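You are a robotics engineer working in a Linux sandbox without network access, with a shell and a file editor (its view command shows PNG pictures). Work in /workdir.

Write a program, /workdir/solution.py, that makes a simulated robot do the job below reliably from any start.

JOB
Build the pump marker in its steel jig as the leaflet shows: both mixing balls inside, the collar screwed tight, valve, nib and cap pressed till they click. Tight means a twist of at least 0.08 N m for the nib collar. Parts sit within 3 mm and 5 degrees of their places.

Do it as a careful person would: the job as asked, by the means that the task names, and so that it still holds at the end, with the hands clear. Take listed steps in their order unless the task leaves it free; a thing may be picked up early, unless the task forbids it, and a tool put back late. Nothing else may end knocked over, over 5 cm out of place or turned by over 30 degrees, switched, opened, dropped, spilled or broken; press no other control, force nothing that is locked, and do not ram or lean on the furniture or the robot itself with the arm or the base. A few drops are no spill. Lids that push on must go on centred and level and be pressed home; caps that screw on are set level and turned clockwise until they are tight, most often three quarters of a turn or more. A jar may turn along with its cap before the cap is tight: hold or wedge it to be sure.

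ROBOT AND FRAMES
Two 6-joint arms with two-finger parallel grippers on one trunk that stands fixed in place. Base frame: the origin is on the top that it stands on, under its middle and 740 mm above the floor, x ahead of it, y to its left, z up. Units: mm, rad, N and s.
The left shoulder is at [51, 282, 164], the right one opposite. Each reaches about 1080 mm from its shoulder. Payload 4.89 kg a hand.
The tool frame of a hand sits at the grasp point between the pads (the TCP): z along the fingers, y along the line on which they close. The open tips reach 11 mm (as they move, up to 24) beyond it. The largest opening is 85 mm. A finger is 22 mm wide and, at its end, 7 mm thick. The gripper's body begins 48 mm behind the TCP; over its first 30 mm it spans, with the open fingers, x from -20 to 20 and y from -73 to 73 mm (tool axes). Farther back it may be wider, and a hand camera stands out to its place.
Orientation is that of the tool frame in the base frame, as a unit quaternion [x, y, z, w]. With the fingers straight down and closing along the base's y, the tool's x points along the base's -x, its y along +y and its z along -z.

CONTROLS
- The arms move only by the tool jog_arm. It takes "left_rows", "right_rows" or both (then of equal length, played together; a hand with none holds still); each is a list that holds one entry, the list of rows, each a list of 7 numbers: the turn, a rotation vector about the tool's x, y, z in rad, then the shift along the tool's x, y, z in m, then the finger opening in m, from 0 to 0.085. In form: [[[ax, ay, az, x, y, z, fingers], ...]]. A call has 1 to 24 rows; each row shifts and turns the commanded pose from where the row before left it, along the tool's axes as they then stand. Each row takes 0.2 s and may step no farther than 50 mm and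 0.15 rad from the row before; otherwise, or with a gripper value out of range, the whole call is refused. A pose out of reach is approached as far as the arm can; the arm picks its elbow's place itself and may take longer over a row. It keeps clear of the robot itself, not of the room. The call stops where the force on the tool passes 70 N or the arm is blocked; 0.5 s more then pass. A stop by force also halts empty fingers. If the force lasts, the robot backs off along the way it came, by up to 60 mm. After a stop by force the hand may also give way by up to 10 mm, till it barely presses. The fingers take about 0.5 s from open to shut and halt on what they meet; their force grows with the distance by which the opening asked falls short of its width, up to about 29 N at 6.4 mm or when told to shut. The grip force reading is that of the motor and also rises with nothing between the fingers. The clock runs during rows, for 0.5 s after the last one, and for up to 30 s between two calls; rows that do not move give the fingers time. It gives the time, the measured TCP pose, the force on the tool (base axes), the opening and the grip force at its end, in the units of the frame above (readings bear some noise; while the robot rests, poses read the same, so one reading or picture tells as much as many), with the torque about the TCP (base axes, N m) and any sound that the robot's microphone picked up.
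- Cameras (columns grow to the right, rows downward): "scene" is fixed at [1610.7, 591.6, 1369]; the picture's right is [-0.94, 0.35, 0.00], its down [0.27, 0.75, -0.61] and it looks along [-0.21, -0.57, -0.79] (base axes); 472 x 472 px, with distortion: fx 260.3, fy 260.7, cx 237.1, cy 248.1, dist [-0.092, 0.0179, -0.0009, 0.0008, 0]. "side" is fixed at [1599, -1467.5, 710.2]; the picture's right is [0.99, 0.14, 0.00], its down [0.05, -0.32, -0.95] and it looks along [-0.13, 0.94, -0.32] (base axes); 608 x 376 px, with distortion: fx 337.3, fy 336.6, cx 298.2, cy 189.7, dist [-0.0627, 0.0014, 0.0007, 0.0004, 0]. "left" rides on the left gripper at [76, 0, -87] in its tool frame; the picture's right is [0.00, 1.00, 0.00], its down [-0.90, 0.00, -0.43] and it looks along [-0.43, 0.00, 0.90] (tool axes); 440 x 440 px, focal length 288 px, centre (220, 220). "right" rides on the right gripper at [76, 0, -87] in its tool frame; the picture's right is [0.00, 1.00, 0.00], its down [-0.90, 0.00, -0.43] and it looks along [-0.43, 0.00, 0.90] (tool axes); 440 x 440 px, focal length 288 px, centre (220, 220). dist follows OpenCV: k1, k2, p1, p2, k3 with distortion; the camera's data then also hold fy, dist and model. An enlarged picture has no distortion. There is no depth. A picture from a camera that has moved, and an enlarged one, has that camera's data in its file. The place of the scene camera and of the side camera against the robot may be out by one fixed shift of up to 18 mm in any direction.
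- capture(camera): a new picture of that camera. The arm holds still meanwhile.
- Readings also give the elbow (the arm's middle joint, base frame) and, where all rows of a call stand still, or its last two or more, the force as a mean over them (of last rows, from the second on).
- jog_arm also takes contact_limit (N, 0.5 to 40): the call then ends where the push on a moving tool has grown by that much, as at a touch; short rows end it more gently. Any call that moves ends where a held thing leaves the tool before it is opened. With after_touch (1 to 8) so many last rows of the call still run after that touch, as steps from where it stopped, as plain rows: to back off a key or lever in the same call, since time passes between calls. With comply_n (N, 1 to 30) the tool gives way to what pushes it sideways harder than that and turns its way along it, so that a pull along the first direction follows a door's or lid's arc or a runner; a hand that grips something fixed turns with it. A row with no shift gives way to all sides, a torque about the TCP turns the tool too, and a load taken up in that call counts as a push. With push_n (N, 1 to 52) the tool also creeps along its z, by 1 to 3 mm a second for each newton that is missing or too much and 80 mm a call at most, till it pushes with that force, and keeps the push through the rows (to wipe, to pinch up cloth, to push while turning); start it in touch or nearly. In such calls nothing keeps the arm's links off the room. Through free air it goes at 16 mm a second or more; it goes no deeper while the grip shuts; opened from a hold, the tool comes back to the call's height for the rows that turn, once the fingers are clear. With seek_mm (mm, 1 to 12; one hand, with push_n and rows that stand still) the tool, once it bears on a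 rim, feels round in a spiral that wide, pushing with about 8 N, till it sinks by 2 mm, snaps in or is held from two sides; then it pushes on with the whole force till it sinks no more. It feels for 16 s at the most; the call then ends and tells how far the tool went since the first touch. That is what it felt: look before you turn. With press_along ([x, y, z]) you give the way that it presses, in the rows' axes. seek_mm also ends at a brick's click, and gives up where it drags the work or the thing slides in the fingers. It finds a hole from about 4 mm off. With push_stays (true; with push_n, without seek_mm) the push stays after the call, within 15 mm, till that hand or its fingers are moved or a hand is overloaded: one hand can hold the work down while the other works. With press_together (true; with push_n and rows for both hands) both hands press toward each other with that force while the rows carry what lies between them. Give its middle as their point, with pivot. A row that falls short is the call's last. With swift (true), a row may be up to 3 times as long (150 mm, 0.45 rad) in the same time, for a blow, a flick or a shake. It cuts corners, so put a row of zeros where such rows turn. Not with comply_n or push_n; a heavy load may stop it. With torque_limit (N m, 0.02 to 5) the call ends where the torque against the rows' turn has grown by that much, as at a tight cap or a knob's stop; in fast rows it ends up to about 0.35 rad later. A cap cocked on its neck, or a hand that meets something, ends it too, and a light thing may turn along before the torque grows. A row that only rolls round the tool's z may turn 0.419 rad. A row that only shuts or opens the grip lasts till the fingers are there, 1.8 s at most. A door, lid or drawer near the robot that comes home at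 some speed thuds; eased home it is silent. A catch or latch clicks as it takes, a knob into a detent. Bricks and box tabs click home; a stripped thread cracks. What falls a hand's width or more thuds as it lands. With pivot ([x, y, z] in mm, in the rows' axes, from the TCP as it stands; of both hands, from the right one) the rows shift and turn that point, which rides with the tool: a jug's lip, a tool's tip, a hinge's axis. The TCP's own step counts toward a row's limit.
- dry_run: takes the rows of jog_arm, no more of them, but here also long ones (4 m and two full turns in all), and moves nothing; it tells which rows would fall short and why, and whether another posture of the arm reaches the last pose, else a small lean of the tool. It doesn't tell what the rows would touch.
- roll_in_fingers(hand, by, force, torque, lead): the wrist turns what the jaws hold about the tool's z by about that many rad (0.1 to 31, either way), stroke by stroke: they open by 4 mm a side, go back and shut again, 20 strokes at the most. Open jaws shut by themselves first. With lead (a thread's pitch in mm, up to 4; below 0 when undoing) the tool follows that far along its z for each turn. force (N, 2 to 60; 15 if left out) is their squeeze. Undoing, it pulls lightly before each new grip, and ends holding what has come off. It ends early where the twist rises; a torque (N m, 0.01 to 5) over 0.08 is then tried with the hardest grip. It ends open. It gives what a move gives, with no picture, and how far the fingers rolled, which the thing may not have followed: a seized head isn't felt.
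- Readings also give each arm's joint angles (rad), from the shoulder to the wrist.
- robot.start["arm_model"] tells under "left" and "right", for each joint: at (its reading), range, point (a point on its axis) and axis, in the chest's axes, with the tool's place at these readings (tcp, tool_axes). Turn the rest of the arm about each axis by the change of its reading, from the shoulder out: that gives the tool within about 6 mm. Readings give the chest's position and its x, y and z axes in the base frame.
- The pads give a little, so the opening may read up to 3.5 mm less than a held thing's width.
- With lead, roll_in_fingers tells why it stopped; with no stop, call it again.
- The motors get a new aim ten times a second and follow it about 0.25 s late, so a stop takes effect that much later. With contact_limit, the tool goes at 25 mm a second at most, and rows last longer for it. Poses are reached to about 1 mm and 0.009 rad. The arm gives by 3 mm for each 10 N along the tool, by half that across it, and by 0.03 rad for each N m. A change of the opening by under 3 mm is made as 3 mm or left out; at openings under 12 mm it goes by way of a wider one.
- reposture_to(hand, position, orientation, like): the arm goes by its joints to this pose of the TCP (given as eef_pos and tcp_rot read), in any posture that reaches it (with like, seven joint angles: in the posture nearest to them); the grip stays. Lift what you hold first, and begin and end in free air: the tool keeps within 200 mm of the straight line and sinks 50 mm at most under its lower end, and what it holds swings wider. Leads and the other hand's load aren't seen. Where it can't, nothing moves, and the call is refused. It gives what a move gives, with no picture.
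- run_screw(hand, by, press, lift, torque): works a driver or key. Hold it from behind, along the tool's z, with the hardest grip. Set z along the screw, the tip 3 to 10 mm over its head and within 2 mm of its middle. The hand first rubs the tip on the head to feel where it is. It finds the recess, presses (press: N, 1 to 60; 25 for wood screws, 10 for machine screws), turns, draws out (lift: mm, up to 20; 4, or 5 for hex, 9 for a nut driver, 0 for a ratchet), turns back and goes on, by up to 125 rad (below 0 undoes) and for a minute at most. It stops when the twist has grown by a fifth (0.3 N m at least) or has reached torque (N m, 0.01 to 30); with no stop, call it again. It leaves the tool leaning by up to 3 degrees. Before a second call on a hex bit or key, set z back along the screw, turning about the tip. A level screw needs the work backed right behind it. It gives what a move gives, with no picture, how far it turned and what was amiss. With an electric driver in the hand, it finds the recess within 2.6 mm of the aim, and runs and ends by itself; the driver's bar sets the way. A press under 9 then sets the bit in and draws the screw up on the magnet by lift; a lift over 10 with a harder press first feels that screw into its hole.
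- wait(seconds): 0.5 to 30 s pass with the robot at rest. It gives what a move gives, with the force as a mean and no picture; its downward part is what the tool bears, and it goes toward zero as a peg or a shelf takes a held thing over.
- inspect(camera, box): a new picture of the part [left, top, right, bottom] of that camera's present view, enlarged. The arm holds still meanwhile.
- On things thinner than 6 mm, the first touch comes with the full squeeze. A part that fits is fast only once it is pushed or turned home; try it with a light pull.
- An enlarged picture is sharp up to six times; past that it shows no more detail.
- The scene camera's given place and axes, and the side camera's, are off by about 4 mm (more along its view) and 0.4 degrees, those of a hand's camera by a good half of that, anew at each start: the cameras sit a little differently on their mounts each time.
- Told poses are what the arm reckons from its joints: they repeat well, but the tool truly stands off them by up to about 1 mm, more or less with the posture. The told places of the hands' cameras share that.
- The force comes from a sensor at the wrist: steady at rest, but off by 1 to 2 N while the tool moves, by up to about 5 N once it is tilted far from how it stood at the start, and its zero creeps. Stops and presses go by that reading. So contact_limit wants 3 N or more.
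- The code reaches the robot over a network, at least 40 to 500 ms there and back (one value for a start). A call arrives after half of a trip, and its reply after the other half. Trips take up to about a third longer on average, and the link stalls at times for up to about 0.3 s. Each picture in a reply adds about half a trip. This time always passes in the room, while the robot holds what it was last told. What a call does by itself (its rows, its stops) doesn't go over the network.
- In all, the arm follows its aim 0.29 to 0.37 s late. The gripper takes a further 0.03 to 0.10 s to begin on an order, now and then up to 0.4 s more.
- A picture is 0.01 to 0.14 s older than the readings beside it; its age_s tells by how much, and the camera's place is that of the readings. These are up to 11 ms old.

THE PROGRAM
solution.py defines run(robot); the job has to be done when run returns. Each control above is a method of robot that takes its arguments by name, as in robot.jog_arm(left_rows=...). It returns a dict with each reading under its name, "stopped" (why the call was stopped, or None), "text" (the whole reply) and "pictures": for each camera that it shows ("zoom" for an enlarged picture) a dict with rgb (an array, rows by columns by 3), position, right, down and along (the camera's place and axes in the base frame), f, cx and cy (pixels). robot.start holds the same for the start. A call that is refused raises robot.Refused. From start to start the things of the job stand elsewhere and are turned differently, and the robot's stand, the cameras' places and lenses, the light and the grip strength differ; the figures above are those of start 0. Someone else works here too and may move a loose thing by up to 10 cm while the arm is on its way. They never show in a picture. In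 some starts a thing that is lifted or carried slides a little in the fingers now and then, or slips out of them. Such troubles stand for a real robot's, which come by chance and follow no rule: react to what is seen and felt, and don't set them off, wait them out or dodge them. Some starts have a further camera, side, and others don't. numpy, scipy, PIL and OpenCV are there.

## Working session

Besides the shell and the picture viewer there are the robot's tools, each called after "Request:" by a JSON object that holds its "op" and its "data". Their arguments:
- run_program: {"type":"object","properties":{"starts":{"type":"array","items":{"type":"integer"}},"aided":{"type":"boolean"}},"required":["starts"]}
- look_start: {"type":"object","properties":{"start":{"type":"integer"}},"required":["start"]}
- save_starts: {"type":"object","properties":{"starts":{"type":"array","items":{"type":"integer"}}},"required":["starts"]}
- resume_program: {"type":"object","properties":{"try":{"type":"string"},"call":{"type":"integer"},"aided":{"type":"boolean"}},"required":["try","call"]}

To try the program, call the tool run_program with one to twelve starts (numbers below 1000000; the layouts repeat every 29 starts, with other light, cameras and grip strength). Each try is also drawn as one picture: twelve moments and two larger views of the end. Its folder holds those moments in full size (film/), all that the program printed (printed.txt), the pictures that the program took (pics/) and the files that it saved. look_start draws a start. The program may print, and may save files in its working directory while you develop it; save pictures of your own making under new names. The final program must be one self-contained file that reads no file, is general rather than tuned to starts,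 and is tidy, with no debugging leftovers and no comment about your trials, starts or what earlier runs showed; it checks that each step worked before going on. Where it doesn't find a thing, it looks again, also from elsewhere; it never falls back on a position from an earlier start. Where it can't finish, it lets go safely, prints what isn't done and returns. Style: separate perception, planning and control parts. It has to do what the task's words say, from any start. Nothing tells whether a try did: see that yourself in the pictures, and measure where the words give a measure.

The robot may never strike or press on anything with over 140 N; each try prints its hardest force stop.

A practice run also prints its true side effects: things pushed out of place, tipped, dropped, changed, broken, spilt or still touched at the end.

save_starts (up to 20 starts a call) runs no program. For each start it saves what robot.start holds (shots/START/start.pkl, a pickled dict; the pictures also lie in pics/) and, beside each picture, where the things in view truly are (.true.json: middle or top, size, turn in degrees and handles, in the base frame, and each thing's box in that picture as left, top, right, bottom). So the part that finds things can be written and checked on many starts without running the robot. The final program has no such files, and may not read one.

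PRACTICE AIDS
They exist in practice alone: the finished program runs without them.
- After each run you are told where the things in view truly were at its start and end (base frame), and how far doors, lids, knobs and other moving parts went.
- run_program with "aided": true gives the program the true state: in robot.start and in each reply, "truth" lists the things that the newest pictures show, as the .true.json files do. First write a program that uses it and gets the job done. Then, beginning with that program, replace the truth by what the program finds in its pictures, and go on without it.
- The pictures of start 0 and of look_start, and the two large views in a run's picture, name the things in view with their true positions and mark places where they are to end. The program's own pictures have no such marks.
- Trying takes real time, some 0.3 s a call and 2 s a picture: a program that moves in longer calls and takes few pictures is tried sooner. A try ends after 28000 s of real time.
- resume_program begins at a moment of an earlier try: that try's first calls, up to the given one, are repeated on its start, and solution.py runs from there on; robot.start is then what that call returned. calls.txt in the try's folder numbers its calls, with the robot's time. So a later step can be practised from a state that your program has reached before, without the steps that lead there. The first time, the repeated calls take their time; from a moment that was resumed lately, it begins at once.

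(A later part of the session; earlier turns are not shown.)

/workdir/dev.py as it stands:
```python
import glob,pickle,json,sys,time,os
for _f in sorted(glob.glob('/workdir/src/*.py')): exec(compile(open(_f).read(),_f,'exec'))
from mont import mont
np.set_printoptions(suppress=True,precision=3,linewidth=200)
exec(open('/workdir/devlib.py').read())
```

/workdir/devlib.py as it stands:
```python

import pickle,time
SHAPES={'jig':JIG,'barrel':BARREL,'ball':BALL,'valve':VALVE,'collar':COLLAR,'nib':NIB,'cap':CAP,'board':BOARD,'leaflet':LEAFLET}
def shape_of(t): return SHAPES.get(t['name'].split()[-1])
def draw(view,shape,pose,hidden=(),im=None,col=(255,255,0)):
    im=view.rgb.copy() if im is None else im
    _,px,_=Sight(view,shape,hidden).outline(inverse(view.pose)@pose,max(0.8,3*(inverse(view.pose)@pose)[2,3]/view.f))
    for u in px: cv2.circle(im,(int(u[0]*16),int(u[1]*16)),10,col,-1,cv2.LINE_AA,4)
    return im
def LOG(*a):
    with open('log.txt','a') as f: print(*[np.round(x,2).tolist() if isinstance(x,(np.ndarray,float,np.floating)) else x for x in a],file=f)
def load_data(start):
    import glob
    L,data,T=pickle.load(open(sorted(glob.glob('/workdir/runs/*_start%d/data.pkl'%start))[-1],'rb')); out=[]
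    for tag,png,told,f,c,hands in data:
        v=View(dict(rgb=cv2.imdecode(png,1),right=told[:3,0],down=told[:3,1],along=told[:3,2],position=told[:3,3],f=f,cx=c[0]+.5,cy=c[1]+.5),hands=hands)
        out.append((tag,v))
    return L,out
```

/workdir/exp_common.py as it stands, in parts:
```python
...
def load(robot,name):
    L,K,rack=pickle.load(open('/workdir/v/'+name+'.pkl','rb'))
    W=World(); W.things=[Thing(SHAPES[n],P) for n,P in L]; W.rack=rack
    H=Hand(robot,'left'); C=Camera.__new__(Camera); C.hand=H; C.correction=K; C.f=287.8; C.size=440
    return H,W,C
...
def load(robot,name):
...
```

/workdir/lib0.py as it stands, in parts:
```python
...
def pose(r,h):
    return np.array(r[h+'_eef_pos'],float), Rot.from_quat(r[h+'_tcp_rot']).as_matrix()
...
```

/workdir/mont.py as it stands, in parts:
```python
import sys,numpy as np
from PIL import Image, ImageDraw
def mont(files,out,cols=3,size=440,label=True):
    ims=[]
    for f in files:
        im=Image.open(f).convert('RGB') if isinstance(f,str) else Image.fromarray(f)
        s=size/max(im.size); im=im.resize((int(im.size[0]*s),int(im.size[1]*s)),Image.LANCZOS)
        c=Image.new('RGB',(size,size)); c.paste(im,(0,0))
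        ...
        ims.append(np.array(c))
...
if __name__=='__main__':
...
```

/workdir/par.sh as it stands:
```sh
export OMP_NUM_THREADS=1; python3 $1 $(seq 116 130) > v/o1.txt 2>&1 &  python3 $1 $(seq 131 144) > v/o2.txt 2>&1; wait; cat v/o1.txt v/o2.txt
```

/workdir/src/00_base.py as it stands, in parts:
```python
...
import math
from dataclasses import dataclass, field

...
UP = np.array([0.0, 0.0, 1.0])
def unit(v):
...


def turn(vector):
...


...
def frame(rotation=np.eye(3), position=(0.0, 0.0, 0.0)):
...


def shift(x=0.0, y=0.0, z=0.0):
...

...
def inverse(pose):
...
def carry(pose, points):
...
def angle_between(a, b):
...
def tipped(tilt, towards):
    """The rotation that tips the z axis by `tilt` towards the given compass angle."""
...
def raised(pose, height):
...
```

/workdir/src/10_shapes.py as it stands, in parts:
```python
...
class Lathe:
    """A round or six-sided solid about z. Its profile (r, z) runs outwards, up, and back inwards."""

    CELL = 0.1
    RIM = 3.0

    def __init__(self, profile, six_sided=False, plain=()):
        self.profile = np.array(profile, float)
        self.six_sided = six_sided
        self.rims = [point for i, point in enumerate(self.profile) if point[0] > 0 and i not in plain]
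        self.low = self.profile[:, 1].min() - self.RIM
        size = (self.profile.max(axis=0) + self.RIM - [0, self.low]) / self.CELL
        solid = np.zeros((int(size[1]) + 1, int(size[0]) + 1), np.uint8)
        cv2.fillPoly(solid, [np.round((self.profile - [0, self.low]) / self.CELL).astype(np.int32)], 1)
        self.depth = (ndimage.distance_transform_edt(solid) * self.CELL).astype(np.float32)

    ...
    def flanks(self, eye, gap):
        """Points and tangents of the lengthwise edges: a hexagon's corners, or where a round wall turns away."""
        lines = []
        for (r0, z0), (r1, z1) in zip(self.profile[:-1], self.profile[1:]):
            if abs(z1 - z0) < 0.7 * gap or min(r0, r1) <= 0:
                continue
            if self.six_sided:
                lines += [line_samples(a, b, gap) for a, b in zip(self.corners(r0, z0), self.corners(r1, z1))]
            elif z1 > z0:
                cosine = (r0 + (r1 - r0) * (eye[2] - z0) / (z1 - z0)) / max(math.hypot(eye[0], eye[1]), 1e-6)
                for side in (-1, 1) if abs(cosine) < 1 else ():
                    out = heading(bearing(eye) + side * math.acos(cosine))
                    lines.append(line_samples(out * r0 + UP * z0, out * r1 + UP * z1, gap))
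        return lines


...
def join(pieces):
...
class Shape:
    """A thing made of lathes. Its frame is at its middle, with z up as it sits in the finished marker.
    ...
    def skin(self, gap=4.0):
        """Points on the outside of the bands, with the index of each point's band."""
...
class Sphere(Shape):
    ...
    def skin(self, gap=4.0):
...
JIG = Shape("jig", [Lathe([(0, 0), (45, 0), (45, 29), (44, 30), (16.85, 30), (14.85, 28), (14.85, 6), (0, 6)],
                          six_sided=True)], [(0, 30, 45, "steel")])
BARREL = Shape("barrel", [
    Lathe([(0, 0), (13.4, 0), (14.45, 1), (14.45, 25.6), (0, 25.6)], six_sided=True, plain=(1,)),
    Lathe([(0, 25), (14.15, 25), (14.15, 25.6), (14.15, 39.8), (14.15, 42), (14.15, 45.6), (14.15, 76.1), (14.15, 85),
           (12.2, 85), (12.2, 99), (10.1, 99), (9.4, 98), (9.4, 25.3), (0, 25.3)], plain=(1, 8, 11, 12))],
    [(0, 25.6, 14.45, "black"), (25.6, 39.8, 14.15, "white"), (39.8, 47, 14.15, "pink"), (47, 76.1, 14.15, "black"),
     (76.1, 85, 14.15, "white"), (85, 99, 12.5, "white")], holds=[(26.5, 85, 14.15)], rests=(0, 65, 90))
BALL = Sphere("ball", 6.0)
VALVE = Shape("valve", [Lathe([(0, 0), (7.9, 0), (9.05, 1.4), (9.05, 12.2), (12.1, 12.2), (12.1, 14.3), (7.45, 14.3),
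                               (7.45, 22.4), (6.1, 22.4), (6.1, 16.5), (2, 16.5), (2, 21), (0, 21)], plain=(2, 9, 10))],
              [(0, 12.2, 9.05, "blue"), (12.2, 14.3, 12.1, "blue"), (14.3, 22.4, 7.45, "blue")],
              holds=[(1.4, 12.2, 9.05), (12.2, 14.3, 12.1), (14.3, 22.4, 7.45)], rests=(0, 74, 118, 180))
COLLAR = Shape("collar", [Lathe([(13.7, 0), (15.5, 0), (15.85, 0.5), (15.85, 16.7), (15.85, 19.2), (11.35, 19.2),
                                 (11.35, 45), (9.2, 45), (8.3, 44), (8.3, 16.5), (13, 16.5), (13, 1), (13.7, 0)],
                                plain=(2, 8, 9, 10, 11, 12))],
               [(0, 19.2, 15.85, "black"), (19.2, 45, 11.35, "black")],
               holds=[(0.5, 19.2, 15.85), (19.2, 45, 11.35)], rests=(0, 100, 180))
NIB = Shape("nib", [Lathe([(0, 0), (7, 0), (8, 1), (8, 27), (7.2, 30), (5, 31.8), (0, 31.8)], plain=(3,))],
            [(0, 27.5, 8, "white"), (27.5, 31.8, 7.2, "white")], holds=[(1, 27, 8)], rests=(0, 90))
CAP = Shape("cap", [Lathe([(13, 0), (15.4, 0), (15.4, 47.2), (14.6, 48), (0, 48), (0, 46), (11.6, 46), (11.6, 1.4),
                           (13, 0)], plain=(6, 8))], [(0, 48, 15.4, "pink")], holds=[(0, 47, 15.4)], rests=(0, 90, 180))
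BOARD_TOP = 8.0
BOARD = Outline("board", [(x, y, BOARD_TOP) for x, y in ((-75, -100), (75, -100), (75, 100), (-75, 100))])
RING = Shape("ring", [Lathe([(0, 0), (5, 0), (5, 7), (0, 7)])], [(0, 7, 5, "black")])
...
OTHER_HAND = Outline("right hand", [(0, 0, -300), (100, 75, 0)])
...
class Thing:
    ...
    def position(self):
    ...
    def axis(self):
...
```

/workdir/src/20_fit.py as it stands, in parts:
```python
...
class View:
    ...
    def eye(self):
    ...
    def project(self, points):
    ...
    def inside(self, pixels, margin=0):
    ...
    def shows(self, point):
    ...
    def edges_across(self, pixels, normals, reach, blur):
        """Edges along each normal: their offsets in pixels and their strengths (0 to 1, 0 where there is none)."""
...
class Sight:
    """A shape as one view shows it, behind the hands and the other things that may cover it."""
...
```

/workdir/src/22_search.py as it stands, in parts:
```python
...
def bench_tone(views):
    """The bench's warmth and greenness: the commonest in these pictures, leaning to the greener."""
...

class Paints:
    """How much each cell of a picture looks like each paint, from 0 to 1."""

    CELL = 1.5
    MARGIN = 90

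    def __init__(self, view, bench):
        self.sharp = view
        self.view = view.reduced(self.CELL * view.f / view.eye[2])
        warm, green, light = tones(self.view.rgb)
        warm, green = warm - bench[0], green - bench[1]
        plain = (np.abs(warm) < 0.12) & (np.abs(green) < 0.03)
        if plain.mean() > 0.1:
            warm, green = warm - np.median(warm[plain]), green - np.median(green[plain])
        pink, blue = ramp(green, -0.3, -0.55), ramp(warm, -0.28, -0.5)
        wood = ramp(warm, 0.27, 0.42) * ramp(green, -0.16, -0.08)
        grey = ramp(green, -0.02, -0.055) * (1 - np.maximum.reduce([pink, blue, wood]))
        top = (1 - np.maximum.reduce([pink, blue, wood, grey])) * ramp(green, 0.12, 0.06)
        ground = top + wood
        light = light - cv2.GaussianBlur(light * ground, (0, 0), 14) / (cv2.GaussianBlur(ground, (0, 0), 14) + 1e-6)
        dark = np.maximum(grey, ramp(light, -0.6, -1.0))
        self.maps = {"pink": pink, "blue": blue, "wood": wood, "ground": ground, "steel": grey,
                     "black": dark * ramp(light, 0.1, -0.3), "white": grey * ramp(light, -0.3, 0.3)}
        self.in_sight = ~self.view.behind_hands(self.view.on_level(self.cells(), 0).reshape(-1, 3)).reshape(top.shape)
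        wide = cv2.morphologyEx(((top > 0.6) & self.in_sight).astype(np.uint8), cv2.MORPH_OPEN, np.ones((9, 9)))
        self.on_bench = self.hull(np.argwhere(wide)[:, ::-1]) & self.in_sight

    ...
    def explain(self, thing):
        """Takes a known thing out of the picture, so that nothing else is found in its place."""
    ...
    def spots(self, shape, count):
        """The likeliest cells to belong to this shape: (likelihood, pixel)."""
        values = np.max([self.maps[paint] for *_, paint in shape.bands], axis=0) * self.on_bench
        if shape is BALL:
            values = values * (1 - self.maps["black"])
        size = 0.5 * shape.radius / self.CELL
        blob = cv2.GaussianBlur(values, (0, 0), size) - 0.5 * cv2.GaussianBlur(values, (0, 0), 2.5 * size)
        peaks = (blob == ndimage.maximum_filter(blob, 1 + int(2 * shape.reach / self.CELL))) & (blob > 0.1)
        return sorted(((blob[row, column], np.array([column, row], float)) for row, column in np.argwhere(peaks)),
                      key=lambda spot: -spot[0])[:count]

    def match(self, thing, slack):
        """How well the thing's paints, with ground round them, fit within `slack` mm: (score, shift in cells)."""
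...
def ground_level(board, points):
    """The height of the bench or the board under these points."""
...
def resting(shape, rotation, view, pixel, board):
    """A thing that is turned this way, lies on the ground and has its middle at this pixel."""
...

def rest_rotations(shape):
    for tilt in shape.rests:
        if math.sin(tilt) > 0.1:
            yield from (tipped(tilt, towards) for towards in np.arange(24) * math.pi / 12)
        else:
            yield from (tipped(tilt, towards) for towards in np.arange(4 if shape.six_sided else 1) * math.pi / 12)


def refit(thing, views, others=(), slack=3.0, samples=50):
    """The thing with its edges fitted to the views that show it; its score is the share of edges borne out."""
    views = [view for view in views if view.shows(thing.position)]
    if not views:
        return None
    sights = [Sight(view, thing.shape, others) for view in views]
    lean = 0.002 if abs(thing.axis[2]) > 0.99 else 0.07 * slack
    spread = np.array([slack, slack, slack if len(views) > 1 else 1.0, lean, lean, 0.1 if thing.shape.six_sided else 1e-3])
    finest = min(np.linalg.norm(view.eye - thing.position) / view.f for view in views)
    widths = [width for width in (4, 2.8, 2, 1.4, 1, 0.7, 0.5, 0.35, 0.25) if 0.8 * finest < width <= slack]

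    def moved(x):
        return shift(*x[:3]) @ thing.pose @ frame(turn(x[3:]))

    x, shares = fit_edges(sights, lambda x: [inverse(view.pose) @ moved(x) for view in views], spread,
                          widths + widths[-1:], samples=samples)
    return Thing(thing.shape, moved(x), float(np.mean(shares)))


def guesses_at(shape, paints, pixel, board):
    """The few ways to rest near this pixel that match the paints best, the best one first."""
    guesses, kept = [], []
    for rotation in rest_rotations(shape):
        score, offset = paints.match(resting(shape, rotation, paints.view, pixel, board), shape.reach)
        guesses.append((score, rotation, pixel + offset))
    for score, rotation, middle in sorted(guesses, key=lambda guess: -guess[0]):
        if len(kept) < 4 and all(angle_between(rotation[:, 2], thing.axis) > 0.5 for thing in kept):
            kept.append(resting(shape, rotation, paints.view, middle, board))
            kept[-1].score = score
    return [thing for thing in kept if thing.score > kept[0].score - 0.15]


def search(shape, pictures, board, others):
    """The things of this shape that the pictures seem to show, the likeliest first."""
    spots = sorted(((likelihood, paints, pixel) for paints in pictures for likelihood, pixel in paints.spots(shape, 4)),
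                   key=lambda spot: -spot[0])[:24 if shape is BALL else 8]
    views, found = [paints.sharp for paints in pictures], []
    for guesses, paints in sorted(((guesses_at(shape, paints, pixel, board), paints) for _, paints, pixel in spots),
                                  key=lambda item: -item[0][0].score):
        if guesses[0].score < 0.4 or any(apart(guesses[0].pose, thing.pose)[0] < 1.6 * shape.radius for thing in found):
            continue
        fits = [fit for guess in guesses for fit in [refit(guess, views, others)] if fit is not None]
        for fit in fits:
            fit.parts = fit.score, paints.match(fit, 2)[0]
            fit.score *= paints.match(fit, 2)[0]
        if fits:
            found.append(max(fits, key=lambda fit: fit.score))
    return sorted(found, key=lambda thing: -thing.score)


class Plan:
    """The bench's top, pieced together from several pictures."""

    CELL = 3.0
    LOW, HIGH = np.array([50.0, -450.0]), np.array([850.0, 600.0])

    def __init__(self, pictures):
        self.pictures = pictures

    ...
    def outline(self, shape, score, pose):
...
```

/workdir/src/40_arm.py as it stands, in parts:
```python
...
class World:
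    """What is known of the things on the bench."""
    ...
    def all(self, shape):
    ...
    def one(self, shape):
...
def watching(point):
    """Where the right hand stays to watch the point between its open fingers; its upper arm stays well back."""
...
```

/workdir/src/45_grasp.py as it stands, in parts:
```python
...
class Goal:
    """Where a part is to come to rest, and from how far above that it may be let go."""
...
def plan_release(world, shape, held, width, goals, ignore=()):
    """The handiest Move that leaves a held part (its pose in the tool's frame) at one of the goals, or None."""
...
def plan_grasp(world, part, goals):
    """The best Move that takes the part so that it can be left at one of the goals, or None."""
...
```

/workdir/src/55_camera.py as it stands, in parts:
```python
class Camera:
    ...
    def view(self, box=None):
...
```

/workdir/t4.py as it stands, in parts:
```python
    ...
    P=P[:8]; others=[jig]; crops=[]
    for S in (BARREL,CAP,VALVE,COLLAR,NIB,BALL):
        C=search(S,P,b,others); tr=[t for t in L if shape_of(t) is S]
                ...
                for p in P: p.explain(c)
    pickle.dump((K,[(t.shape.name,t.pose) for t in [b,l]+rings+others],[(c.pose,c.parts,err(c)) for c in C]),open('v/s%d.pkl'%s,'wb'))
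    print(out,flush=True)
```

View /workdir/v/a.png

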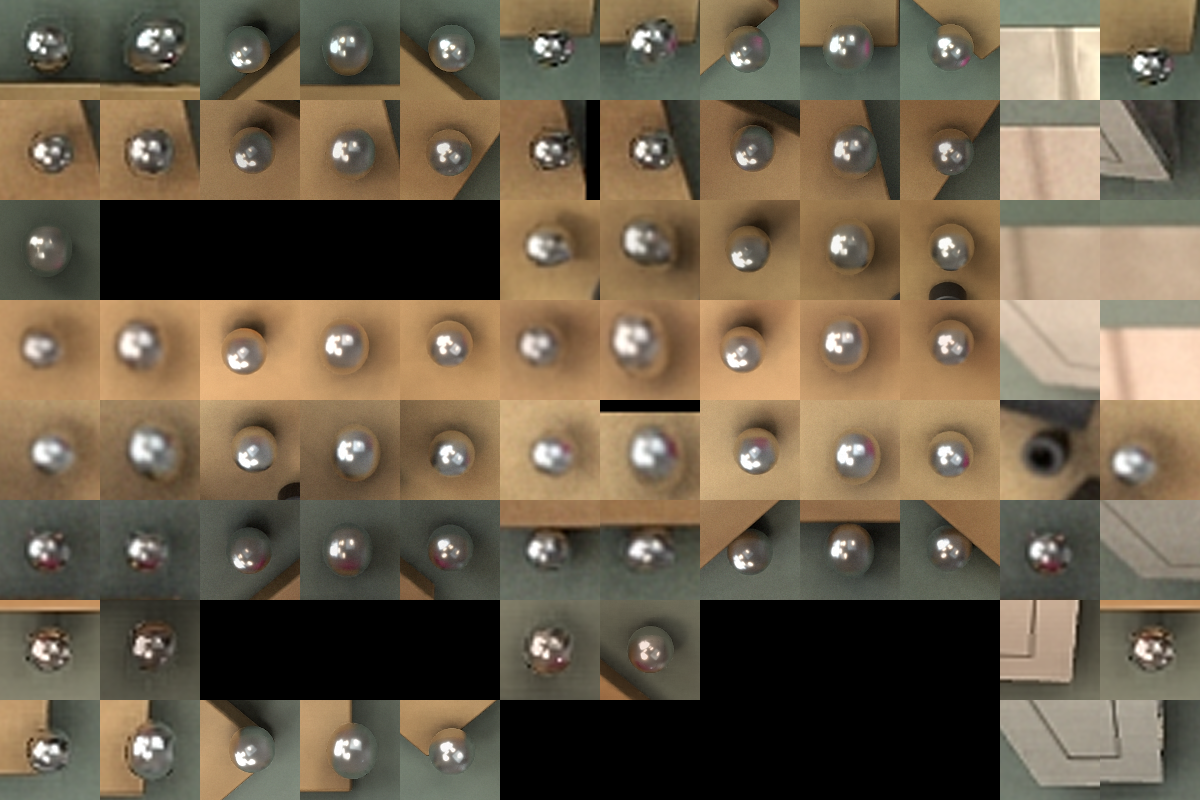

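```bash
cd /workdir && python3 - <<'E'
p='/workdir/src/22_search.py'; s=open(p).read()
s=s.replace('''        if shape is BALL:
            values = values * (1 - self.maps["black"])
        size = 0.5''','''        size = 0.5''')
s=s.replace('''[:24 if shape is BALL else 8]''','[:8]')
s=s.replace('''        self.in_sight =''','''        self.maps["glint"] = glints(self.view, self.CELL)
        self.in_sight =''')
s=s.replace('''class Paints:''','''def glints(view, cell):
    """How much lighter each pixel is than all that lies round it at a ball's radius; `cell` is a pixel's size."""
    light = cv2.GaussianBlur(np.log(view.rgb[..., 2].astype(np.float32) + 8), (0, 0), 1.0 / cell)
    size = int(BALL.radius / cell)
    ring = np.abs(np.hypot(*np.mgrid[-size:size + 1, -size:size + 1]) - 0.85 * BALL.radius / cell) < 0.55
    return light - cv2.dilate(light, ring.astype(np.uint8))


class Paints:''')
s=s.replace('''class Plan:''','''def search_balls(pictures, board):
    """The glints on the bench that may be balls, the brightest first."""
    spots, found = [], []
    for paints in pictures:
        values = paints.maps["glint"] * paints.on_bench
        for row, column in np.argwhere((values == ndimage.maximum_filter(values, 7)) & (values > 0.12)):
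            if paints.view.inside(np.array([column, row]), 4):
                spots.append(resting(BALL, np.eye(3), paints.view, (column, row), board))
                spots[-1].score = float(values[row, column])
    for spot in sorted(spots, key=lambda spot: -spot.score):
        if all(np.linalg.norm((spot.position - ball.position)[:2]) > 9 for ball in found):
            found.append(spot)
    return found


class Plan:''')
open(p,'w').write(s)
E
cat > t5.py <<'E'
exec(open('dev.py').read())
cv2.setNumThreads(1)
for s in [int(a) for a in sys.argv[1:]]:
    L,D=load_data(s); K,things,C=pickle.load(open('v/s%d.pkl'%s,'rb')); SHAPES['ring']=RING
    for t,v in D: v.pose=v.told@K
    V=[v for t,v in D if t=='survey']; tone=bench_tone(V); P=[Paints(v,tone) for v in V]
    T=[Thing(SHAPES[n],p) for n,p in things if n!='ball']
    for p in P:
        for th in T: p.explain(th)
    C=search_balls(P,T[0]); tr=[t for t in L if shape_of(t) is BALL]
    err=lambda th:min(np.linalg.norm(th.position-t['centre']) for t in tr)
    print(s,' '.join('%.2f(%.0f)'%(c.score,err(c)) for c in C[:5]))
E
bash par.sh t5.py
cat > t3.py <<'E'
exec(open('dev.py').read())
rows=[]
for s in (116,119,124,126,131,139):
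    L,D=load_data(s); K,things,C=pickle.load(open('v/s%d.pkl'%s,'rb')); row=[]
    for t,v in D: v.pose=v.told@K
    i=[i for i,t in enumerate(L) if shape_of(t) is NIB][0]; c=np.array(L[i]['centre'])
    def crop(v,c):
        p=v.project(np.array(c)); h=21*v.f/np.linalg.norm(v.eye-c); k=100/h
        return cv2.warpAffine(v.rgb,np.array([[k,0,100-k*p[0]],[0,k,100-k*p[1]]]),(200,200),flags=cv2.INTER_CUBIC)
    row=[crop(v,c) for g,v in D if g[0]==i]
    rows.append(np.hstack((row+[np.zeros((200,200,3),np.uint8)]*5)[:5]))
cv2.imwrite('v/a.png',np.vstack(rows[:5])[...,::-1])
E
python3 t3.py
```

```text
116 0.57(2) 0.50(3)
117 0.50(3) 0.49(4)
118 0.49(4) 0.46(2)
119 0.57(4) 0.56(2)
120 0.52(3) 0.50(2)
121 0.60(3) 0.50(2)
122 0.60(2) 0.59(3)
123 0.56(5) 0.55(4)
124 0.63(2) 0.63(3)
125 0.68(4)
126 0.46(2) 0.46(5)
127 0.64(3) 0.57(2)
128 0.57(2) 0.41(5)
129 0.63(2) 0.49(2)
130 0.43(2) 0.39(2)
131 0.30(2) 0.25(3)
132 0.73(5) 0.64(3)
133 0.54(2) 0.50(3)
134 0.53(2) 0.52(2)
135 0.59(4) 0.49(3)
136 0.58(2) 0.50(3)
137 0.74(4) 0.74(3)
138 0.70(2) 0.51(3)
139 0.40(3) 0.39(2)
140 0.55(2) 0.44(3)
141 0.60(2) 0.59(2)
142 0.85(2) 0.71(3)
143 0.65(3) 0.53(2)
144 0.50(2)
```

View /workdir/v/a.png

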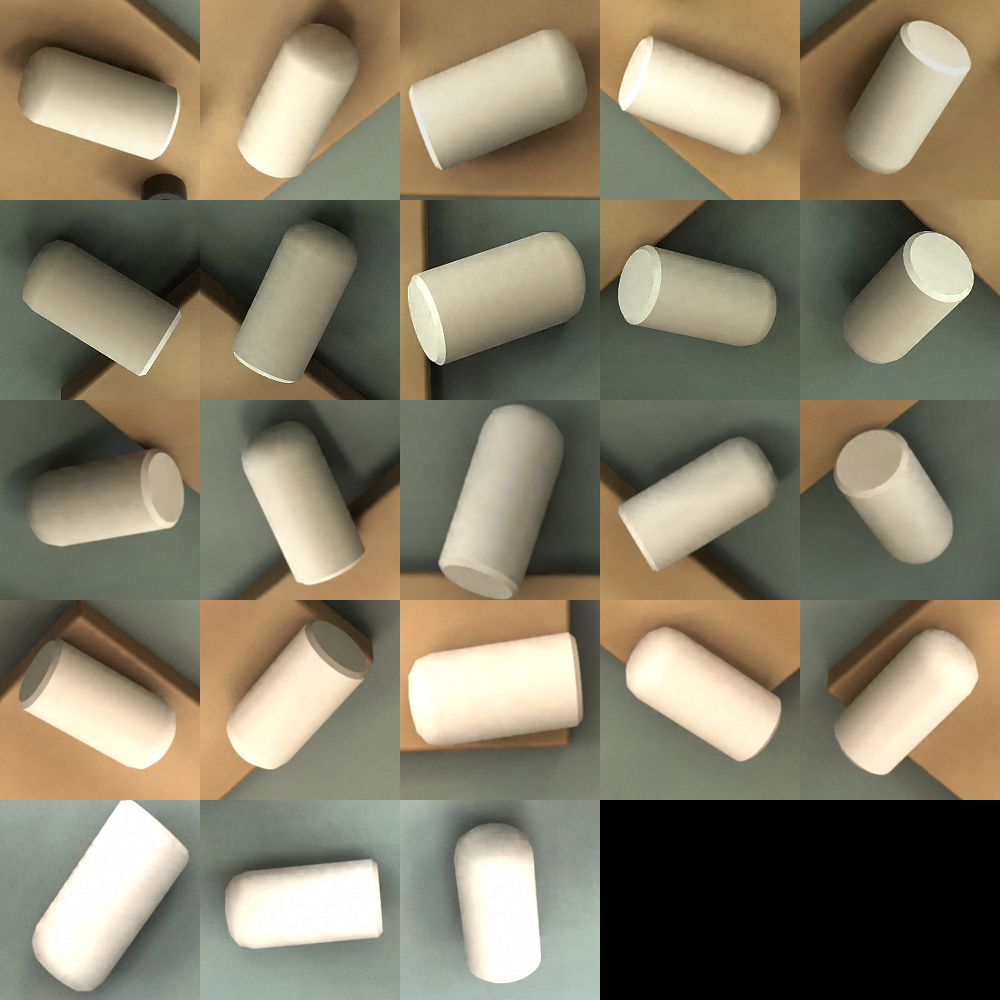

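```bash
cd /workdir && python3 - <<'E'
p='/workdir/src/10_shapes.py'; s=open(p).read()
s=s.replace('''    """A round or six-sided solid about z. Its profile (r, z) runs outwards, up, and back inwards."""
''','''    """A round or six-sided solid about z. Its profile (r, z) runs outwards, up, and back inwards.

    Each point of the profile makes a rim, save the `plain` ones; `smooth` ones show only against the background.
    """
''')
s=s.replace('''plain=()):
        self.profile = np.array(profile, float)
        self.six_sided = six_sided
        self.rims = [point for i, point in enumerate(self.profile) if point[0] > 0 and i not in plain]
''','''plain=(), smooth=()):
        self.profile = np.array(profile, float)
        self.six_sided, self.smooth = six_sided, smooth
        self.rims = [point for i, point in enumerate(self.profile) if point[0] > 0 and i not in plain + smooth]
''')
s=s.replace('''        """Points and tangents of the lengthwise edges: a hexagon's corners, or where a round wall turns away."""
        lines = []
        for (r0, z0), (r1, z1) in zip(self.profile[:-1], self.profile[1:]):
            if abs(z1 - z0) < 0.7 * gap or min(r0, r1) <= 0:
                continue
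''','''        """Points and tangents of the other edges: a hexagon's corners, or where a round wall turns away."""
        lines = []
        for i in self.smooth:
            points, tangents = self.ring(*self.profile[i], gap)
            out, up = ((eye - points) * unit(points * [1, 1, 0])).sum(axis=1), eye[2] - points[:, 2]
            (r0, z0), (r1, z1) = np.diff(self.profile[i - 1:i + 2], axis=0)
            turning = (z0 * out - r0 * up) * (z1 * out - r1 * up) < 0
            lines.append((points[turning], tangents[turning]))
        for (r0, z0), (r1, z1) in zip(self.profile[:-1], self.profile[1:]):
            if math.hypot(r1 - r0, z1 - z0) < 0.7 * gap or z0 == z1 or max(r0, r1) <= 0:
                continue
''')
open(p,'w').write(s)
E
cat > t3.py <<'E'
exec(open('dev.py').read())
cv2.setNumThreads(1)
def make(p): return Shape("nib",[Lathe([(0,0),(p[0],0),(p[1],p[2]),(p[1],p[3]),(p[4],p[5]),(p[6],p[7]),(0,p[8])],smooth=(3,4,5))],NIB.bands,NIB.holds)
p=np.array([7,8,1,27,7,29.6,4.6,31.4,32.]); S=make(p); cases=[]
for s in (116,119,124,126,122,134,138,143):
    L,D=load_data(s); K,things,C=pickle.load(open('v/s%d.pkl'%s,'rb'))
    for t,v in D: v.pose=v.told@K
    i=[i for i,t in enumerate(L) if shape_of(t) is NIB][0]; V=[v for g,v in D if g[0]==i]; P=dict(things)['nib']
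    cases.append([V,max((refit(Thing(S,P@frame(turn([a,0,0]))),V) for a in (0,math.pi)),key=lambda t:t.score).pose@shift(z=-S.length/2)])
def score(p):
    S=make(p); tot=[]
    for V,F in cases:
        for v in V:
            pts,px,n=Sight(v,S).outline(inverse(v.pose)@F@shift(z=S.length/2),0.6); sg=0.2*v.f/250
            o,st=v.edges_across(px,n,3*sg,1.0); tot.append((st*np.exp(-.5*(o/sg)**2)).max(axis=1).mean())
    return np.mean(tot)
for it in range(4):
    best=score(p)
    for k in range(len(p)):
        for d in (0.6,0.3,0.1) if k>2 else (0.1,):
            for sg in (1,-1):
                q=p.copy(); q[k]+=sg*d; sc=score(q)
                if sc>best: best,p=sc,q
    S=make(p)
    for c in cases: c[1]=refit(Thing(S,c[1]@shift(z=S.length/2)),c[0],slack=0.7,samples=120).pose@shift(z=-S.length/2)
    print(best,p)
E
python3 t3.py
```

```text
0.6201381071490837 [ 7.1  8.   0.9 27.3  7.3 29.7  5.1 31.4 32.2]
0.6219519372034785 [ 7.   8.   0.9 27.2  7.3 29.7  5.2 31.4 32.2]
0.6220760375451285 [ 7.   8.   0.9 27.2  7.3 29.7  5.3 31.4 32.2]
0.6219108140231352 [ 7.   8.   0.9 27.2  7.3 29.7  5.3 31.4 32.2]
```

```bash
cd /workdir && python3 - <<'E'
p='/workdir/src/10_shapes.py'; s=open(p).read()
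i=s.index('NIB = '); j=s.index('CAP = ')
s=s[:i]+'''NIB = Shape("nib", [Lathe([(0, 0), (7, 0), (8, 0.9), (8, 27.2), (7.3, 29.7), (5.3, 31.4), (2.4, 32), (0, 32)],
                          smooth=(3, 4, 5, 6))],
            [(0, 28, 8, "white"), (28, 32, 7.3, "white")], holds=[(1, 27, 8)], rests=(0, 90))
'''+s[j:]
open(p,'w').write(s)
p='/workdir/src/22_search.py'; s=open(p).read()
s=s.replace('''class Plan:''','''def variants(thing, board):
    """The other ways in which a roughly known thing may lie: turned end for end, tipped, or at another height."""
    if thing.shape is BALL:
        return [shift(*thing.position[:2], level + BALL.radius) for level in (0, BOARD_TOP)]
    if thing.shape is JIG:
        return [thing.pose]
    level = unit(np.cross(UP, thing.axis))
    leans = (0, -0.35, 0.35) if abs(thing.axis[2]) < 0.99 else (0,)
    poses = [frame(turn(level * lean) @ thing.pose[:3, :3], thing.position) for lean in leans]
    if thing.shape is not BARREL:
        poses += [pose @ frame(turn([math.pi, 0, 0])) for pose in poses]
    return poses


def closer_fit(thing, views, others):
    """The best of a thing's variants in these close views, and by how much it beats those turned end for end."""
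    slack = 2.0 if thing.shape is BALL else 3.0
    fits = [fit for pose in variants(thing, None) for fit in [refit(Thing(thing.shape, pose), views, others, slack, 40)] if fit]
    best = max(fits, key=lambda fit: fit.score)
    rivals = sorted((fit for fit in fits if fit.axis @ best.axis < 0), key=lambda fit: -fit.score)[:1]
    fits = sorted((refit(fit, views, others, 0.8, 120) for fit in [best] + rivals), key=lambda fit: -fit.score)
    return fits[0], fits[0].score - (fits[1].score if rivals else 0)


class Plan:''')
open(p,'w').write(s)
E
cat > t6.py <<'E'
exec(open('dev.py').read())
cv2.setNumThreads(1)
for s in [int(a) for a in sys.argv[1:]]:
    L,D=load_data(s); K,things,C=pickle.load(open('v/s%d.pkl'%s,'rb')); SHAPES['ring']=RING
    for t,v in D: v.pose=v.told@K
    V=[v for t,v in D if t=='survey']; tone=bench_tone(V); P=[Paints(v,tone) for v in V]
    T=[Thing(SHAPES[n],p) for n,p in things if n!='ball']
    for p in P:
        for th in T: p.explain(th)
    T+=search_balls(P,T[0]); out=str(s); t0=time.time()
    for th in T[5:]:
        i=min([i for i,t in enumerate(L) if shape_of(t) is th.shape],key=lambda i:np.linalg.norm(th.position-L[i]['centre']))
        W=[v for g,v in D if g[0]==i]
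        if len(W)>3:
            a=unit(th.axis*[1,1,0]+[1e-3,0,0]); d=lambda v:unit(v.eye-th.position)
            W=list({max(W,key=lambda v:d(v)[2]),max(W,key=lambda v:d(v)@a),min(W,key=lambda v:d(v)@a)})
        if not W: out+=' | -'; continue
        f,m=closer_fit(th,W,[o for o in T[2:] if o is not th]); th.pose=f.pose
        e=np.linalg.norm(f.position-L[i]['centre']); a=(math.degrees(angle_between(f.axis,UP))-L[i]['tilt'])*(th.shape is not BALL)
        out+=' |%s%d %.2f'%(th.shape.name[:3],len(W),f.score)+(' m%.2f'%m if th.shape in (NIB,CAP,VALVE,COLLAR) else '')+(' E%.1f'%e if e>1.5 else '')+(' A%.0f'%a if abs(a)>1.5 else '')
    pickle.dump([(t.shape.name,t.pose) for t in T],open('v/f%d.pkl'%s,'wb'))
    print(out,'%.0fs'%(time.time()-t0))
E
bash par.sh t6.py
```

```text
116 |bar3 0.63 |cap3 0.64 m0.07 |val3 0.68 m0.21 |col3 0.56 m0.35 |nib3 0.76 m0.21 |bal3 0.59 |bal3 0.47 2s
117 |bar2 0.68 |cap2 0.70 m0.14 |val3 0.67 m0.22 |col3 0.63 m0.39 |nib1 0.83 m0.14 |bal2 0.51 |bal2 0.69 2s
118 |bar3 0.59 |cap3 0.70 m0.13 E1.6 |val3 0.62 m0.37 |col3 0.60 m0.43 |nib3 0.83 m0.31 |bal3 0.65 E1.6 |bal3 0.58 2s
119 |bar3 0.62 |cap3 0.59 m0.08 |val3 0.62 m0.31 |col3 0.59 m0.43 |nib3 0.82 m0.22 |bal3 0.65 |bal3 0.57 2s
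120 |bar2 0.66 |cap3 0.58 m0.08 E1.6 |val3 0.59 m0.34 |col2 0.53 m0.33 |nib3 0.64 m0.21 |bal3 0.56 |bal3 0.50 2s
121 |bar3 0.68 |cap3 0.51 m0.04 |val3 0.59 m0.29 |col3 0.54 m0.32 |nib3 0.74 m0.25 |bal3 0.54 |bal3 0.57 2s
122 |bar3 0.65 |cap3 0.65 m0.05 |val3 0.67 m0.37 |col3 0.58 m0.41 |nib3 0.69 m0.22 |bal3 0.50 |bal3 0.51 2s
123 |bar3 0.63 |cap3 0.62 m0.07 |val3 0.28 m0.07 A146 |col3 0.60 m0.43 |nib3 0.77 m0.34 |bal3 0.60 |bal2 0.55 2s
124 |bar1 0.69 |cap3 0.54 m0.04 | - |col3 0.53 m0.38 |nib3 0.66 m0.16 |bal3 0.54 |bal3 0.53 2s
125 |bar3 0.66 |cap3 0.65 m0.10 |val3 0.65 m0.33 |col3 0.52 m0.33 |nib3 0.73 m0.22 |bal3 0.56 2s
126 |bar3 0.57 |cap3 0.64 m0.12 E1.6 |val3 0.72 m0.26 |col3 0.52 m0.26 E1.7 |nib3 0.77 m0.29 E1.7 |bal3 0.60 E1.8 |bal3 0.55 E2.2 2s
127 |bar3 0.58 |cap3 0.62 m0.09 |val3 0.70 m0.40 |col3 0.63 m0.47 |nib3 0.75 m0.17 |bal3 0.66 |bal3 0.57 2s
128 |bar3 0.60 |cap3 0.63 m0.11 |val3 0.72 m0.40 |col2 0.60 m0.34 |nib3 0.80 m0.22 |bal3 0.70 |bal1 0.63 2s
129 |bar3 0.64 |cap3 0.59 m0.09 |val3 0.69 m0.22 |col3 0.55 m0.39 |nib3 0.73 m0.18 |bal3 0.52 |bal3 0.51 2s
130 |bar3 0.59 |cap3 0.68 m0.06 |val3 0.70 m0.38 |col3 0.59 m0.41 |nib3 0.79 m0.20 |bal3 0.54 |bal3 0.58 2s
131 |bar3 0.37 |cap3 0.60 m0.08 |val3 0.56 m0.35 |col3 0.56 m0.40 |nib3 0.61 m0.19 |bal3 0.53 |bal1 0.58 E1.6 2s
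132 |bar3 0.57 E1.6 |cap3 0.64 m0.10 E1.8 |val3 0.67 m0.23 |col3 0.54 m0.36 E2.0 |nib3 0.79 m0.28 E1.8 |bal3 0.56 |bal3 0.51 2s
133 |bar3 0.55 |cap3 0.61 m0.11 |val3 0.57 m0.20 |col3 0.51 m0.35 |nib3 0.70 m0.16 |bal3 0.53 |bal3 0.51 2s
134 |bar2 0.68 |cap3 0.63 m0.10 |val3 0.68 m0.23 |col3 0.60 m0.42 |nib3 0.83 m0.27 |bal3 0.57 |bal3 0.59 2s
135 |bar3 0.59 E1.5 |cap3 0.60 m0.10 E1.6 |val3 0.69 m0.42 |col3 0.53 m0.33 |nib3 0.76 m0.22 |bal3 0.53 |bal3 0.59 2s
136 |bar3 0.65 |cap3 0.58 m0.16 |val3 0.68 m0.36 |col3 0.57 m0.40 E2.0 |nib3 0.81 m0.19 |bal3 0.63 |bal3 0.52 E1.7 2s
137 |bar3 0.60 |cap3 0.61 m0.08 |val3 0.66 m0.37 |col3 0.57 m0.42 |nib3 0.82 m0.36 |bal3 0.42 |bal3 0.48 2s
138 |bar3 0.71 |cap3 0.62 m0.03 |val3 0.60 m0.19 |col3 0.58 m0.38 |nib3 0.77 m0.27 |bal3 0.61 |bal3 0.59 2s
139 |bar3 0.59 |cap3 0.65 m0.07 |val3 0.60 m0.17 |col3 0.61 m0.43 |nib3 0.58 m0.25 |bal2 0.58 |bal1 0.68 E2.3 2s
140 |bar3 0.66 |cap1 0.76 m0.18 | - |col1 0.63 m0.34 |nib1 0.94 m0.24 | - |bal1 0.70 1s
141 |bar3 0.69 |cap3 0.72 m0.08 |val3 0.65 m0.20 |col3 0.57 m0.37 |nib3 0.73 m0.15 |bal2 0.63 |bal2 0.59 2s
142 |bar3 0.54 |cap3 0.71 m0.09 |val3 0.64 m0.21 |col3 0.55 m0.33 |nib3 0.64 m0.17 |bal3 0.65 |bal3 0.61 2s
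143 |bar3 0.62 |cap3 0.57 m0.03 |val3 0.68 m0.22 |col3 0.57 m0.38 |nib3 0.65 m0.32 |bal3 0.52 |bal1 0.67 2s
144 |bar3 0.63 |cap3 0.69 m0.30 |val3 0.59 m0.26 |col3 0.60 m0.41 |nib3 0.74 m0.26 |bal3 0.59 2s
```

```bash
cd /workdir && cat > t3.py <<'E'
exec(open('dev.py').read())
rows=[]
for s,S in ((121,CAP),(124,CAP),(138,CAP),(143,CAP),(123,VALVE)):
    L,D=load_data(s); K,things,C=pickle.load(open('v/s%d.pkl'%s,'rb')); P=dict(pickle.load(open('v/f%d.pkl'%s,'rb')))[S.name]
    for t,v in D: v.pose=v.told@K
    i=[i for i,t in enumerate(L) if shape_of(t) is S][0]
    row=[cv2.resize(draw(v,S,P)[60:380,60:380],(200,200),interpolation=cv2.INTER_AREA) for g,v in D if g[0]==i]
    if S is VALVE: row=row[:2]+[cv2.getRectSubPix(v.rgb,(100,100),tuple(v.project(P[:3,3]))).repeat(2,0).repeat(2,1) for g,v in D[:8] if v.shows(P[:3,3])]
    rows.append(np.hstack((row+[np.zeros((200,200,3),np.uint8)]*5)[:5]))
cv2.imwrite('v/a.png',np.vstack(rows[:5])[...,::-1])
E
python3 t3.py
```

```text
(no output)
```

View /workdir/v/a.png

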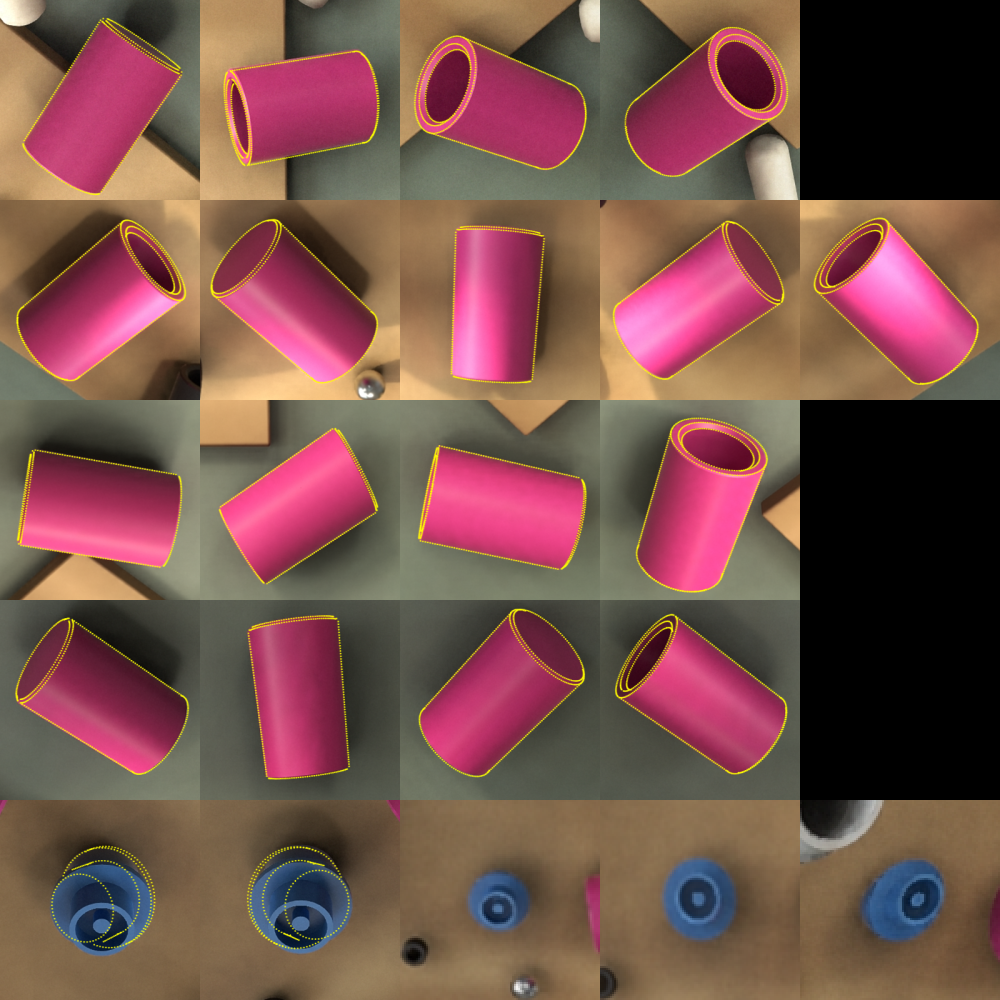

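```bash
cd /workdir && python3 - <<'E'
p='/workdir/src/22_search.py'; s=open(p).read()
i=s.index('def rest_rotations'); j=s.index('def refit(')
s=s[:i]+'''def rest_rotations(shape, tilt):
    """The ways to turn a shape that rests at this tilt."""
    count = 24 if math.sin(tilt) > 0.1 else 4 if shape.six_sided else 1
    return [tipped(tilt, towards) for towards in np.arange(count) * math.pi / 12]


'''+s[j:]
i=s.index('def guesses_at'); j=s.index('def search(')
s=s[:i]+'''def guesses_at(shape, paints, pixel, board):
    """The few ways to rest near this pixel that match the paints best, the best one first."""
    kept = []
    for tilt in shape.rests:
        guesses = []
        for rotation in rest_rotations(shape, tilt):
            score, offset = paints.match(resting(shape, rotation, paints.view, pixel, board), shape.reach)
            guesses.append(replace(resting(shape, rotation, paints.view, pixel + offset, board), score=score))
        guesses.sort(key=lambda guess: -guess.score)
        kept += guesses[:1] + [guess for guess in guesses if angle_between(guess.axis, guesses[0].axis) > 1.5][:1]
    kept.sort(key=lambda guess: -guess.score)
    return [guess for guess in kept if guess.score > kept[0].score - 0.2]


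'''+s[j:]
s=s.replace('''        for fit in fits:
            fit.parts = fit.score, paints.match(fit, 2)[0]
''','''        for fit in fits:
''')
open(p,'w').write(s)
p='/workdir/src/00_base.py'; s=open(p).read()
s=s.replace('import dataclass, field','import dataclass, replace'); open(p,'w').write(s)
E
sed -i 's/(c.pose,c.parts,err(c))/(c.pose,0,err(c))/; s/COLLAR,NIB,BALL)/COLLAR,NIB)/' t4.py
bash par.sh t4.py | grep -E '^(123|139|131)'; bash par.sh t6.py | grep -E '^(123|139|131)'
cat > t7.py <<'E'
exec(open('dev.py').read())
cv2.setNumThreads(1); SHAPES['ring']=RING
STEPS=[(BARREL,6,8),(BALL,101,6),(BALL,101,6),(VALVE,100.5,1.5),(COLLAR,97.6,3),(NIB,122,3),(CAP,111.5,8)]
FINAL={BARREL:6,VALVE:92.8,COLLAR:91.5,NIB:120.8,CAP:110.5}
def world(s):
    W=World(); W.things=[Thing(SHAPES[n],p) for n,p in pickle.load(open('v/f%d.pkl'%s,'rb'))]
    if s==125: W.things.append(Thing(BALL,shift(246,184,6)))
    if s==144: W.things.append(Thing(BALL,shift(191,232,6)))
    for t in W.things:
        if isinstance(t.shape,Shape) and t.shape is not RING:
            sk=carry(t.pose,t.shape.skin(1.5)[0]); t.pose=raised(t.pose,np.clip((ground_level(W.one(BOARD),sk)-sk[:,2]).max(),-2,2))
    W.rack=W.one(BOARD).position+W.RACK_FROM_BOARD
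    W.things.append(Thing(OTHER_HAND,watching(W.one(JIG).position+UP*110))); return W
if __name__=='__main__':
  for s in [int(a) for a in sys.argv[1:]]:
    W=world(s); jig=W.one(JIG); out=str(s); t0=time.time()
    for S,foot,early in STEPS:
        part=W.one(S); goal=Goal(jig.pose@shift(z=foot+S.length/2-15),early)
        m=plan_grasp(W,part,[goal])
        if m is None: out+=' |%s NONE t%.0f %s'%(S.name[:3],math.degrees(angle_between(part.axis,UP)),part.position.round())
        else:
            r=plan_release(W,S,inverse(m.pose)@part.pose,m.width,[goal],[part])
            out+=' |%s %.0f/%.0f'%(S.name[:3],math.degrees(angle_between(m.pose[:3,2],-UP)),math.degrees(angle_between(r.pose[:3,2],-UP)))
        W.things.remove(part)
        if S is not BALL: W.things.append(Thing(S,jig.pose@shift(z=FINAL[S]+S.length/2-15)))
    print(out,'%.0fs'%(time.time()-t0),flush=True)
E
bash par.sh t7.py
```

```text
123 jig 0.61 0.7 leaf [2. 0.] | bar 0.42(1,0) x0.03 | cap 0.64(2,2) | val 0.48(2,0) | col 0.45(2,-1) | nib 0.68(2,-2) x0.17
131 jig 0.57 0.5 leaf [0. 0.] | bar 0.32(1,0) x0.07 | cap 0.54(1,-1) | val 0.35(1,-0) | col 0.47(1,-2) | nib 0.62(2,-6) x0.19
139 jig 0.55 0.9 leaf [-0. -0.] | bar 0.34(1,0) x0.08 | cap 0.59(1,-0) x0.04 | val 0.51(1,0) | col 0.41(1,-1) | nib 0.71(1,0) x0.22
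123 |bar3 0.63 |cap3 0.62 m0.06 |val3 0.71 m0.42 |col3 0.60 m0.43 |nib3 0.77 m0.34 |bal3 0.60 |bal2 0.55 2s
131 |bar3 0.37 |cap3 0.60 m0.08 |val3 0.56 m0.35 |col3 0.56 m0.40 |nib3 0.61 m0.19 |bal3 0.53 |bal1 0.58 E1.6 2s
139 |bar3 0.59 |cap3 0.65 m0.07 |val3 0.60 m0.17 |col3 0.61 m0.43 |nib3 0.57 m0.25 |bal2 0.58 |bal1 0.68 E2.3 2s
116 |bar 0/0 |bal 15/15 |bal 15/15 |val 0/0 |col 55/45 |nib 0/90 |cap 30/60 23s
117 |bar 15/15 |bal NONE t0 [522. 191.   4.] |bal 15/15 |val 0/0 |col 39/60 |nib NONE t91 [543. 331.   8.] |cap 15/90 13s
118 |bar 16/75 |bal 15/15 |bal 15/15 |val NONE t118 [338. 214.  12.] |col 24/75 |nib 0/90 |cap 1/90 22s
119 |bar 0/0 |bal 15/15 |bal 15/15 |val 0/0 |col 25/75 |nib 20/90 |cap 30/60 19s
120 |bar NONE t91 [359.  10.  15.] |bal 15/15 |bal 15/15 |val NONE t118 [599. 142.  12.] |col 28/75 |nib 0/90 |cap 21/75 21s
121 |bar 22/75 |bal 15/15 |bal 15/15 |val 0/0 |col 25/75 |nib NONE t90 [412. 250.   8.] |cap 37/75 22s
122 |bar 0/0 |bal 15/15 |bal 15/15 |val 0/0 |col 39/60 |nib 60/30 |cap 21/75 21s
123 |bar 0/0 |bal 15/15 |bal 0/0 |val 0/0 |col 33/75 |nib 3/75 |cap 45/45 25s
124 |bar NONE t91 [333. 323.  15.] |bal 15/15 |bal 15/15 |val 30/30 |col 39/60 |nib NONE t110 [352. 176.  12.] |cap 0/90 18s
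125 |bar 0/0 |bal 15/15 |bal 15/15 |val NONE t180 [604. 209.  11.] |col 38/45 |nib 0/90 |cap 15/75 21s
126 |bar 31/60 |bal 15/15 |bal 15/15 |val 0/0 |col 28/75 |nib 0/90 |cap 30/60 23s
127 |bar 0/0 |bal 15/15 |bal 15/15 |val 0/0 |col 25/75 |nib 0/90 |cap NONE t102 [400. 136.  20.] 19s
128 |bar 0/0 |bal 15/15 |bal NONE t0 [303.  62.   4.] |val 0/0 |col 40/60 |nib 1/90 |cap 34/45 22s
129 |bar 34/60 |bal NONE t0 [433. 160.  12.] |bal 15/15 |val 0/0 |col 24/75 |nib 0/90 |cap 15/75 20s
130 |bar 0/0 |bal 15/15 |bal 15/15 |val 0/0 |col 29/75 |nib 0/90 |cap 19/90 21s
131 |bar 0/0 |bal 15/15 |bal 15/15 |val 59/15 |col 25/75 |nib 59/30 |cap 30/60 24s
132 |bar 0/0 |bal 15/15 |bal 15/15 |val 0/0 |col NONE t108 [619. 240.  18.] |nib 15/75 |cap 59/30 19s
133 |bar 0/0 |bal 15/15 |bal 15/15 |val 0/0 |col 40/60 |nib 15/75 |cap 60/30 23s
134 |bar NONE t91 [551. 309.  15.] |bal 15/15 |bal 15/15 |val 0/0 |col 44/60 |nib 15/75 |cap 33/60 23s
135 |bar 0/0 |bal 15/15 |bal 15/15 |val 0/0 |col 29/75 |nib 60/30 |cap 30/60 25s
136 |bar 0/0 |bal 15/15 |bal 0/0 |val 0/0 |col 40/60 |nib 0/90 |cap 33/45 24s
137 |bar 0/0 |bal 15/15 |bal 15/15 |val 0/0 |col 25/75 |nib 47/15 |cap 45/45 30s
138 |bar 34/60 |bal 15/15 |bal 15/15 |val 0/0 |col 39/60 |nib 0/90 |cap 15/75 16s
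139 |bar 0/0 |bal NONE t0 [601. 175.   4.] |bal NONE t0 [516. 371.   4.] |val 0/0 |col 39/60 |nib 10/60 |cap 21/75 22s
140 |bar 0/0 |bal NONE t0 [526. 317.   4.] |bal NONE t0 [351. 274.   4.] |val NONE t0 [428. 347.  11.] |col NONE t99 [491. 195.  23.] |nib NONE t89 [527. 265.   8.] |cap 33/60 16s
141 |bar 34/60 |bal 15/15 |bal 15/15 |val 0/0 |col 40/60 |nib 16/75 |cap 16/75 25s
142 |bar 0/0 |bal 15/15 |bal 15/15 |val 0/0 |col 23/60 |nib 15/75 |cap 45/45 29s
143 |bar 0/0 |bal 15/15 |bal NONE t0 [406.  95.   4.] |val 0/0 |col NONE t117 [451. 172.  21.] |nib 45/45 |cap 15/75 21s
144 |bar 14/60 |bal 15/15 |bal NONE t0 [191. 232.   4.] |val 0/0 |col NONE t100 [401. 202.  23.] |nib 15/75 |cap 15/15 23s
```

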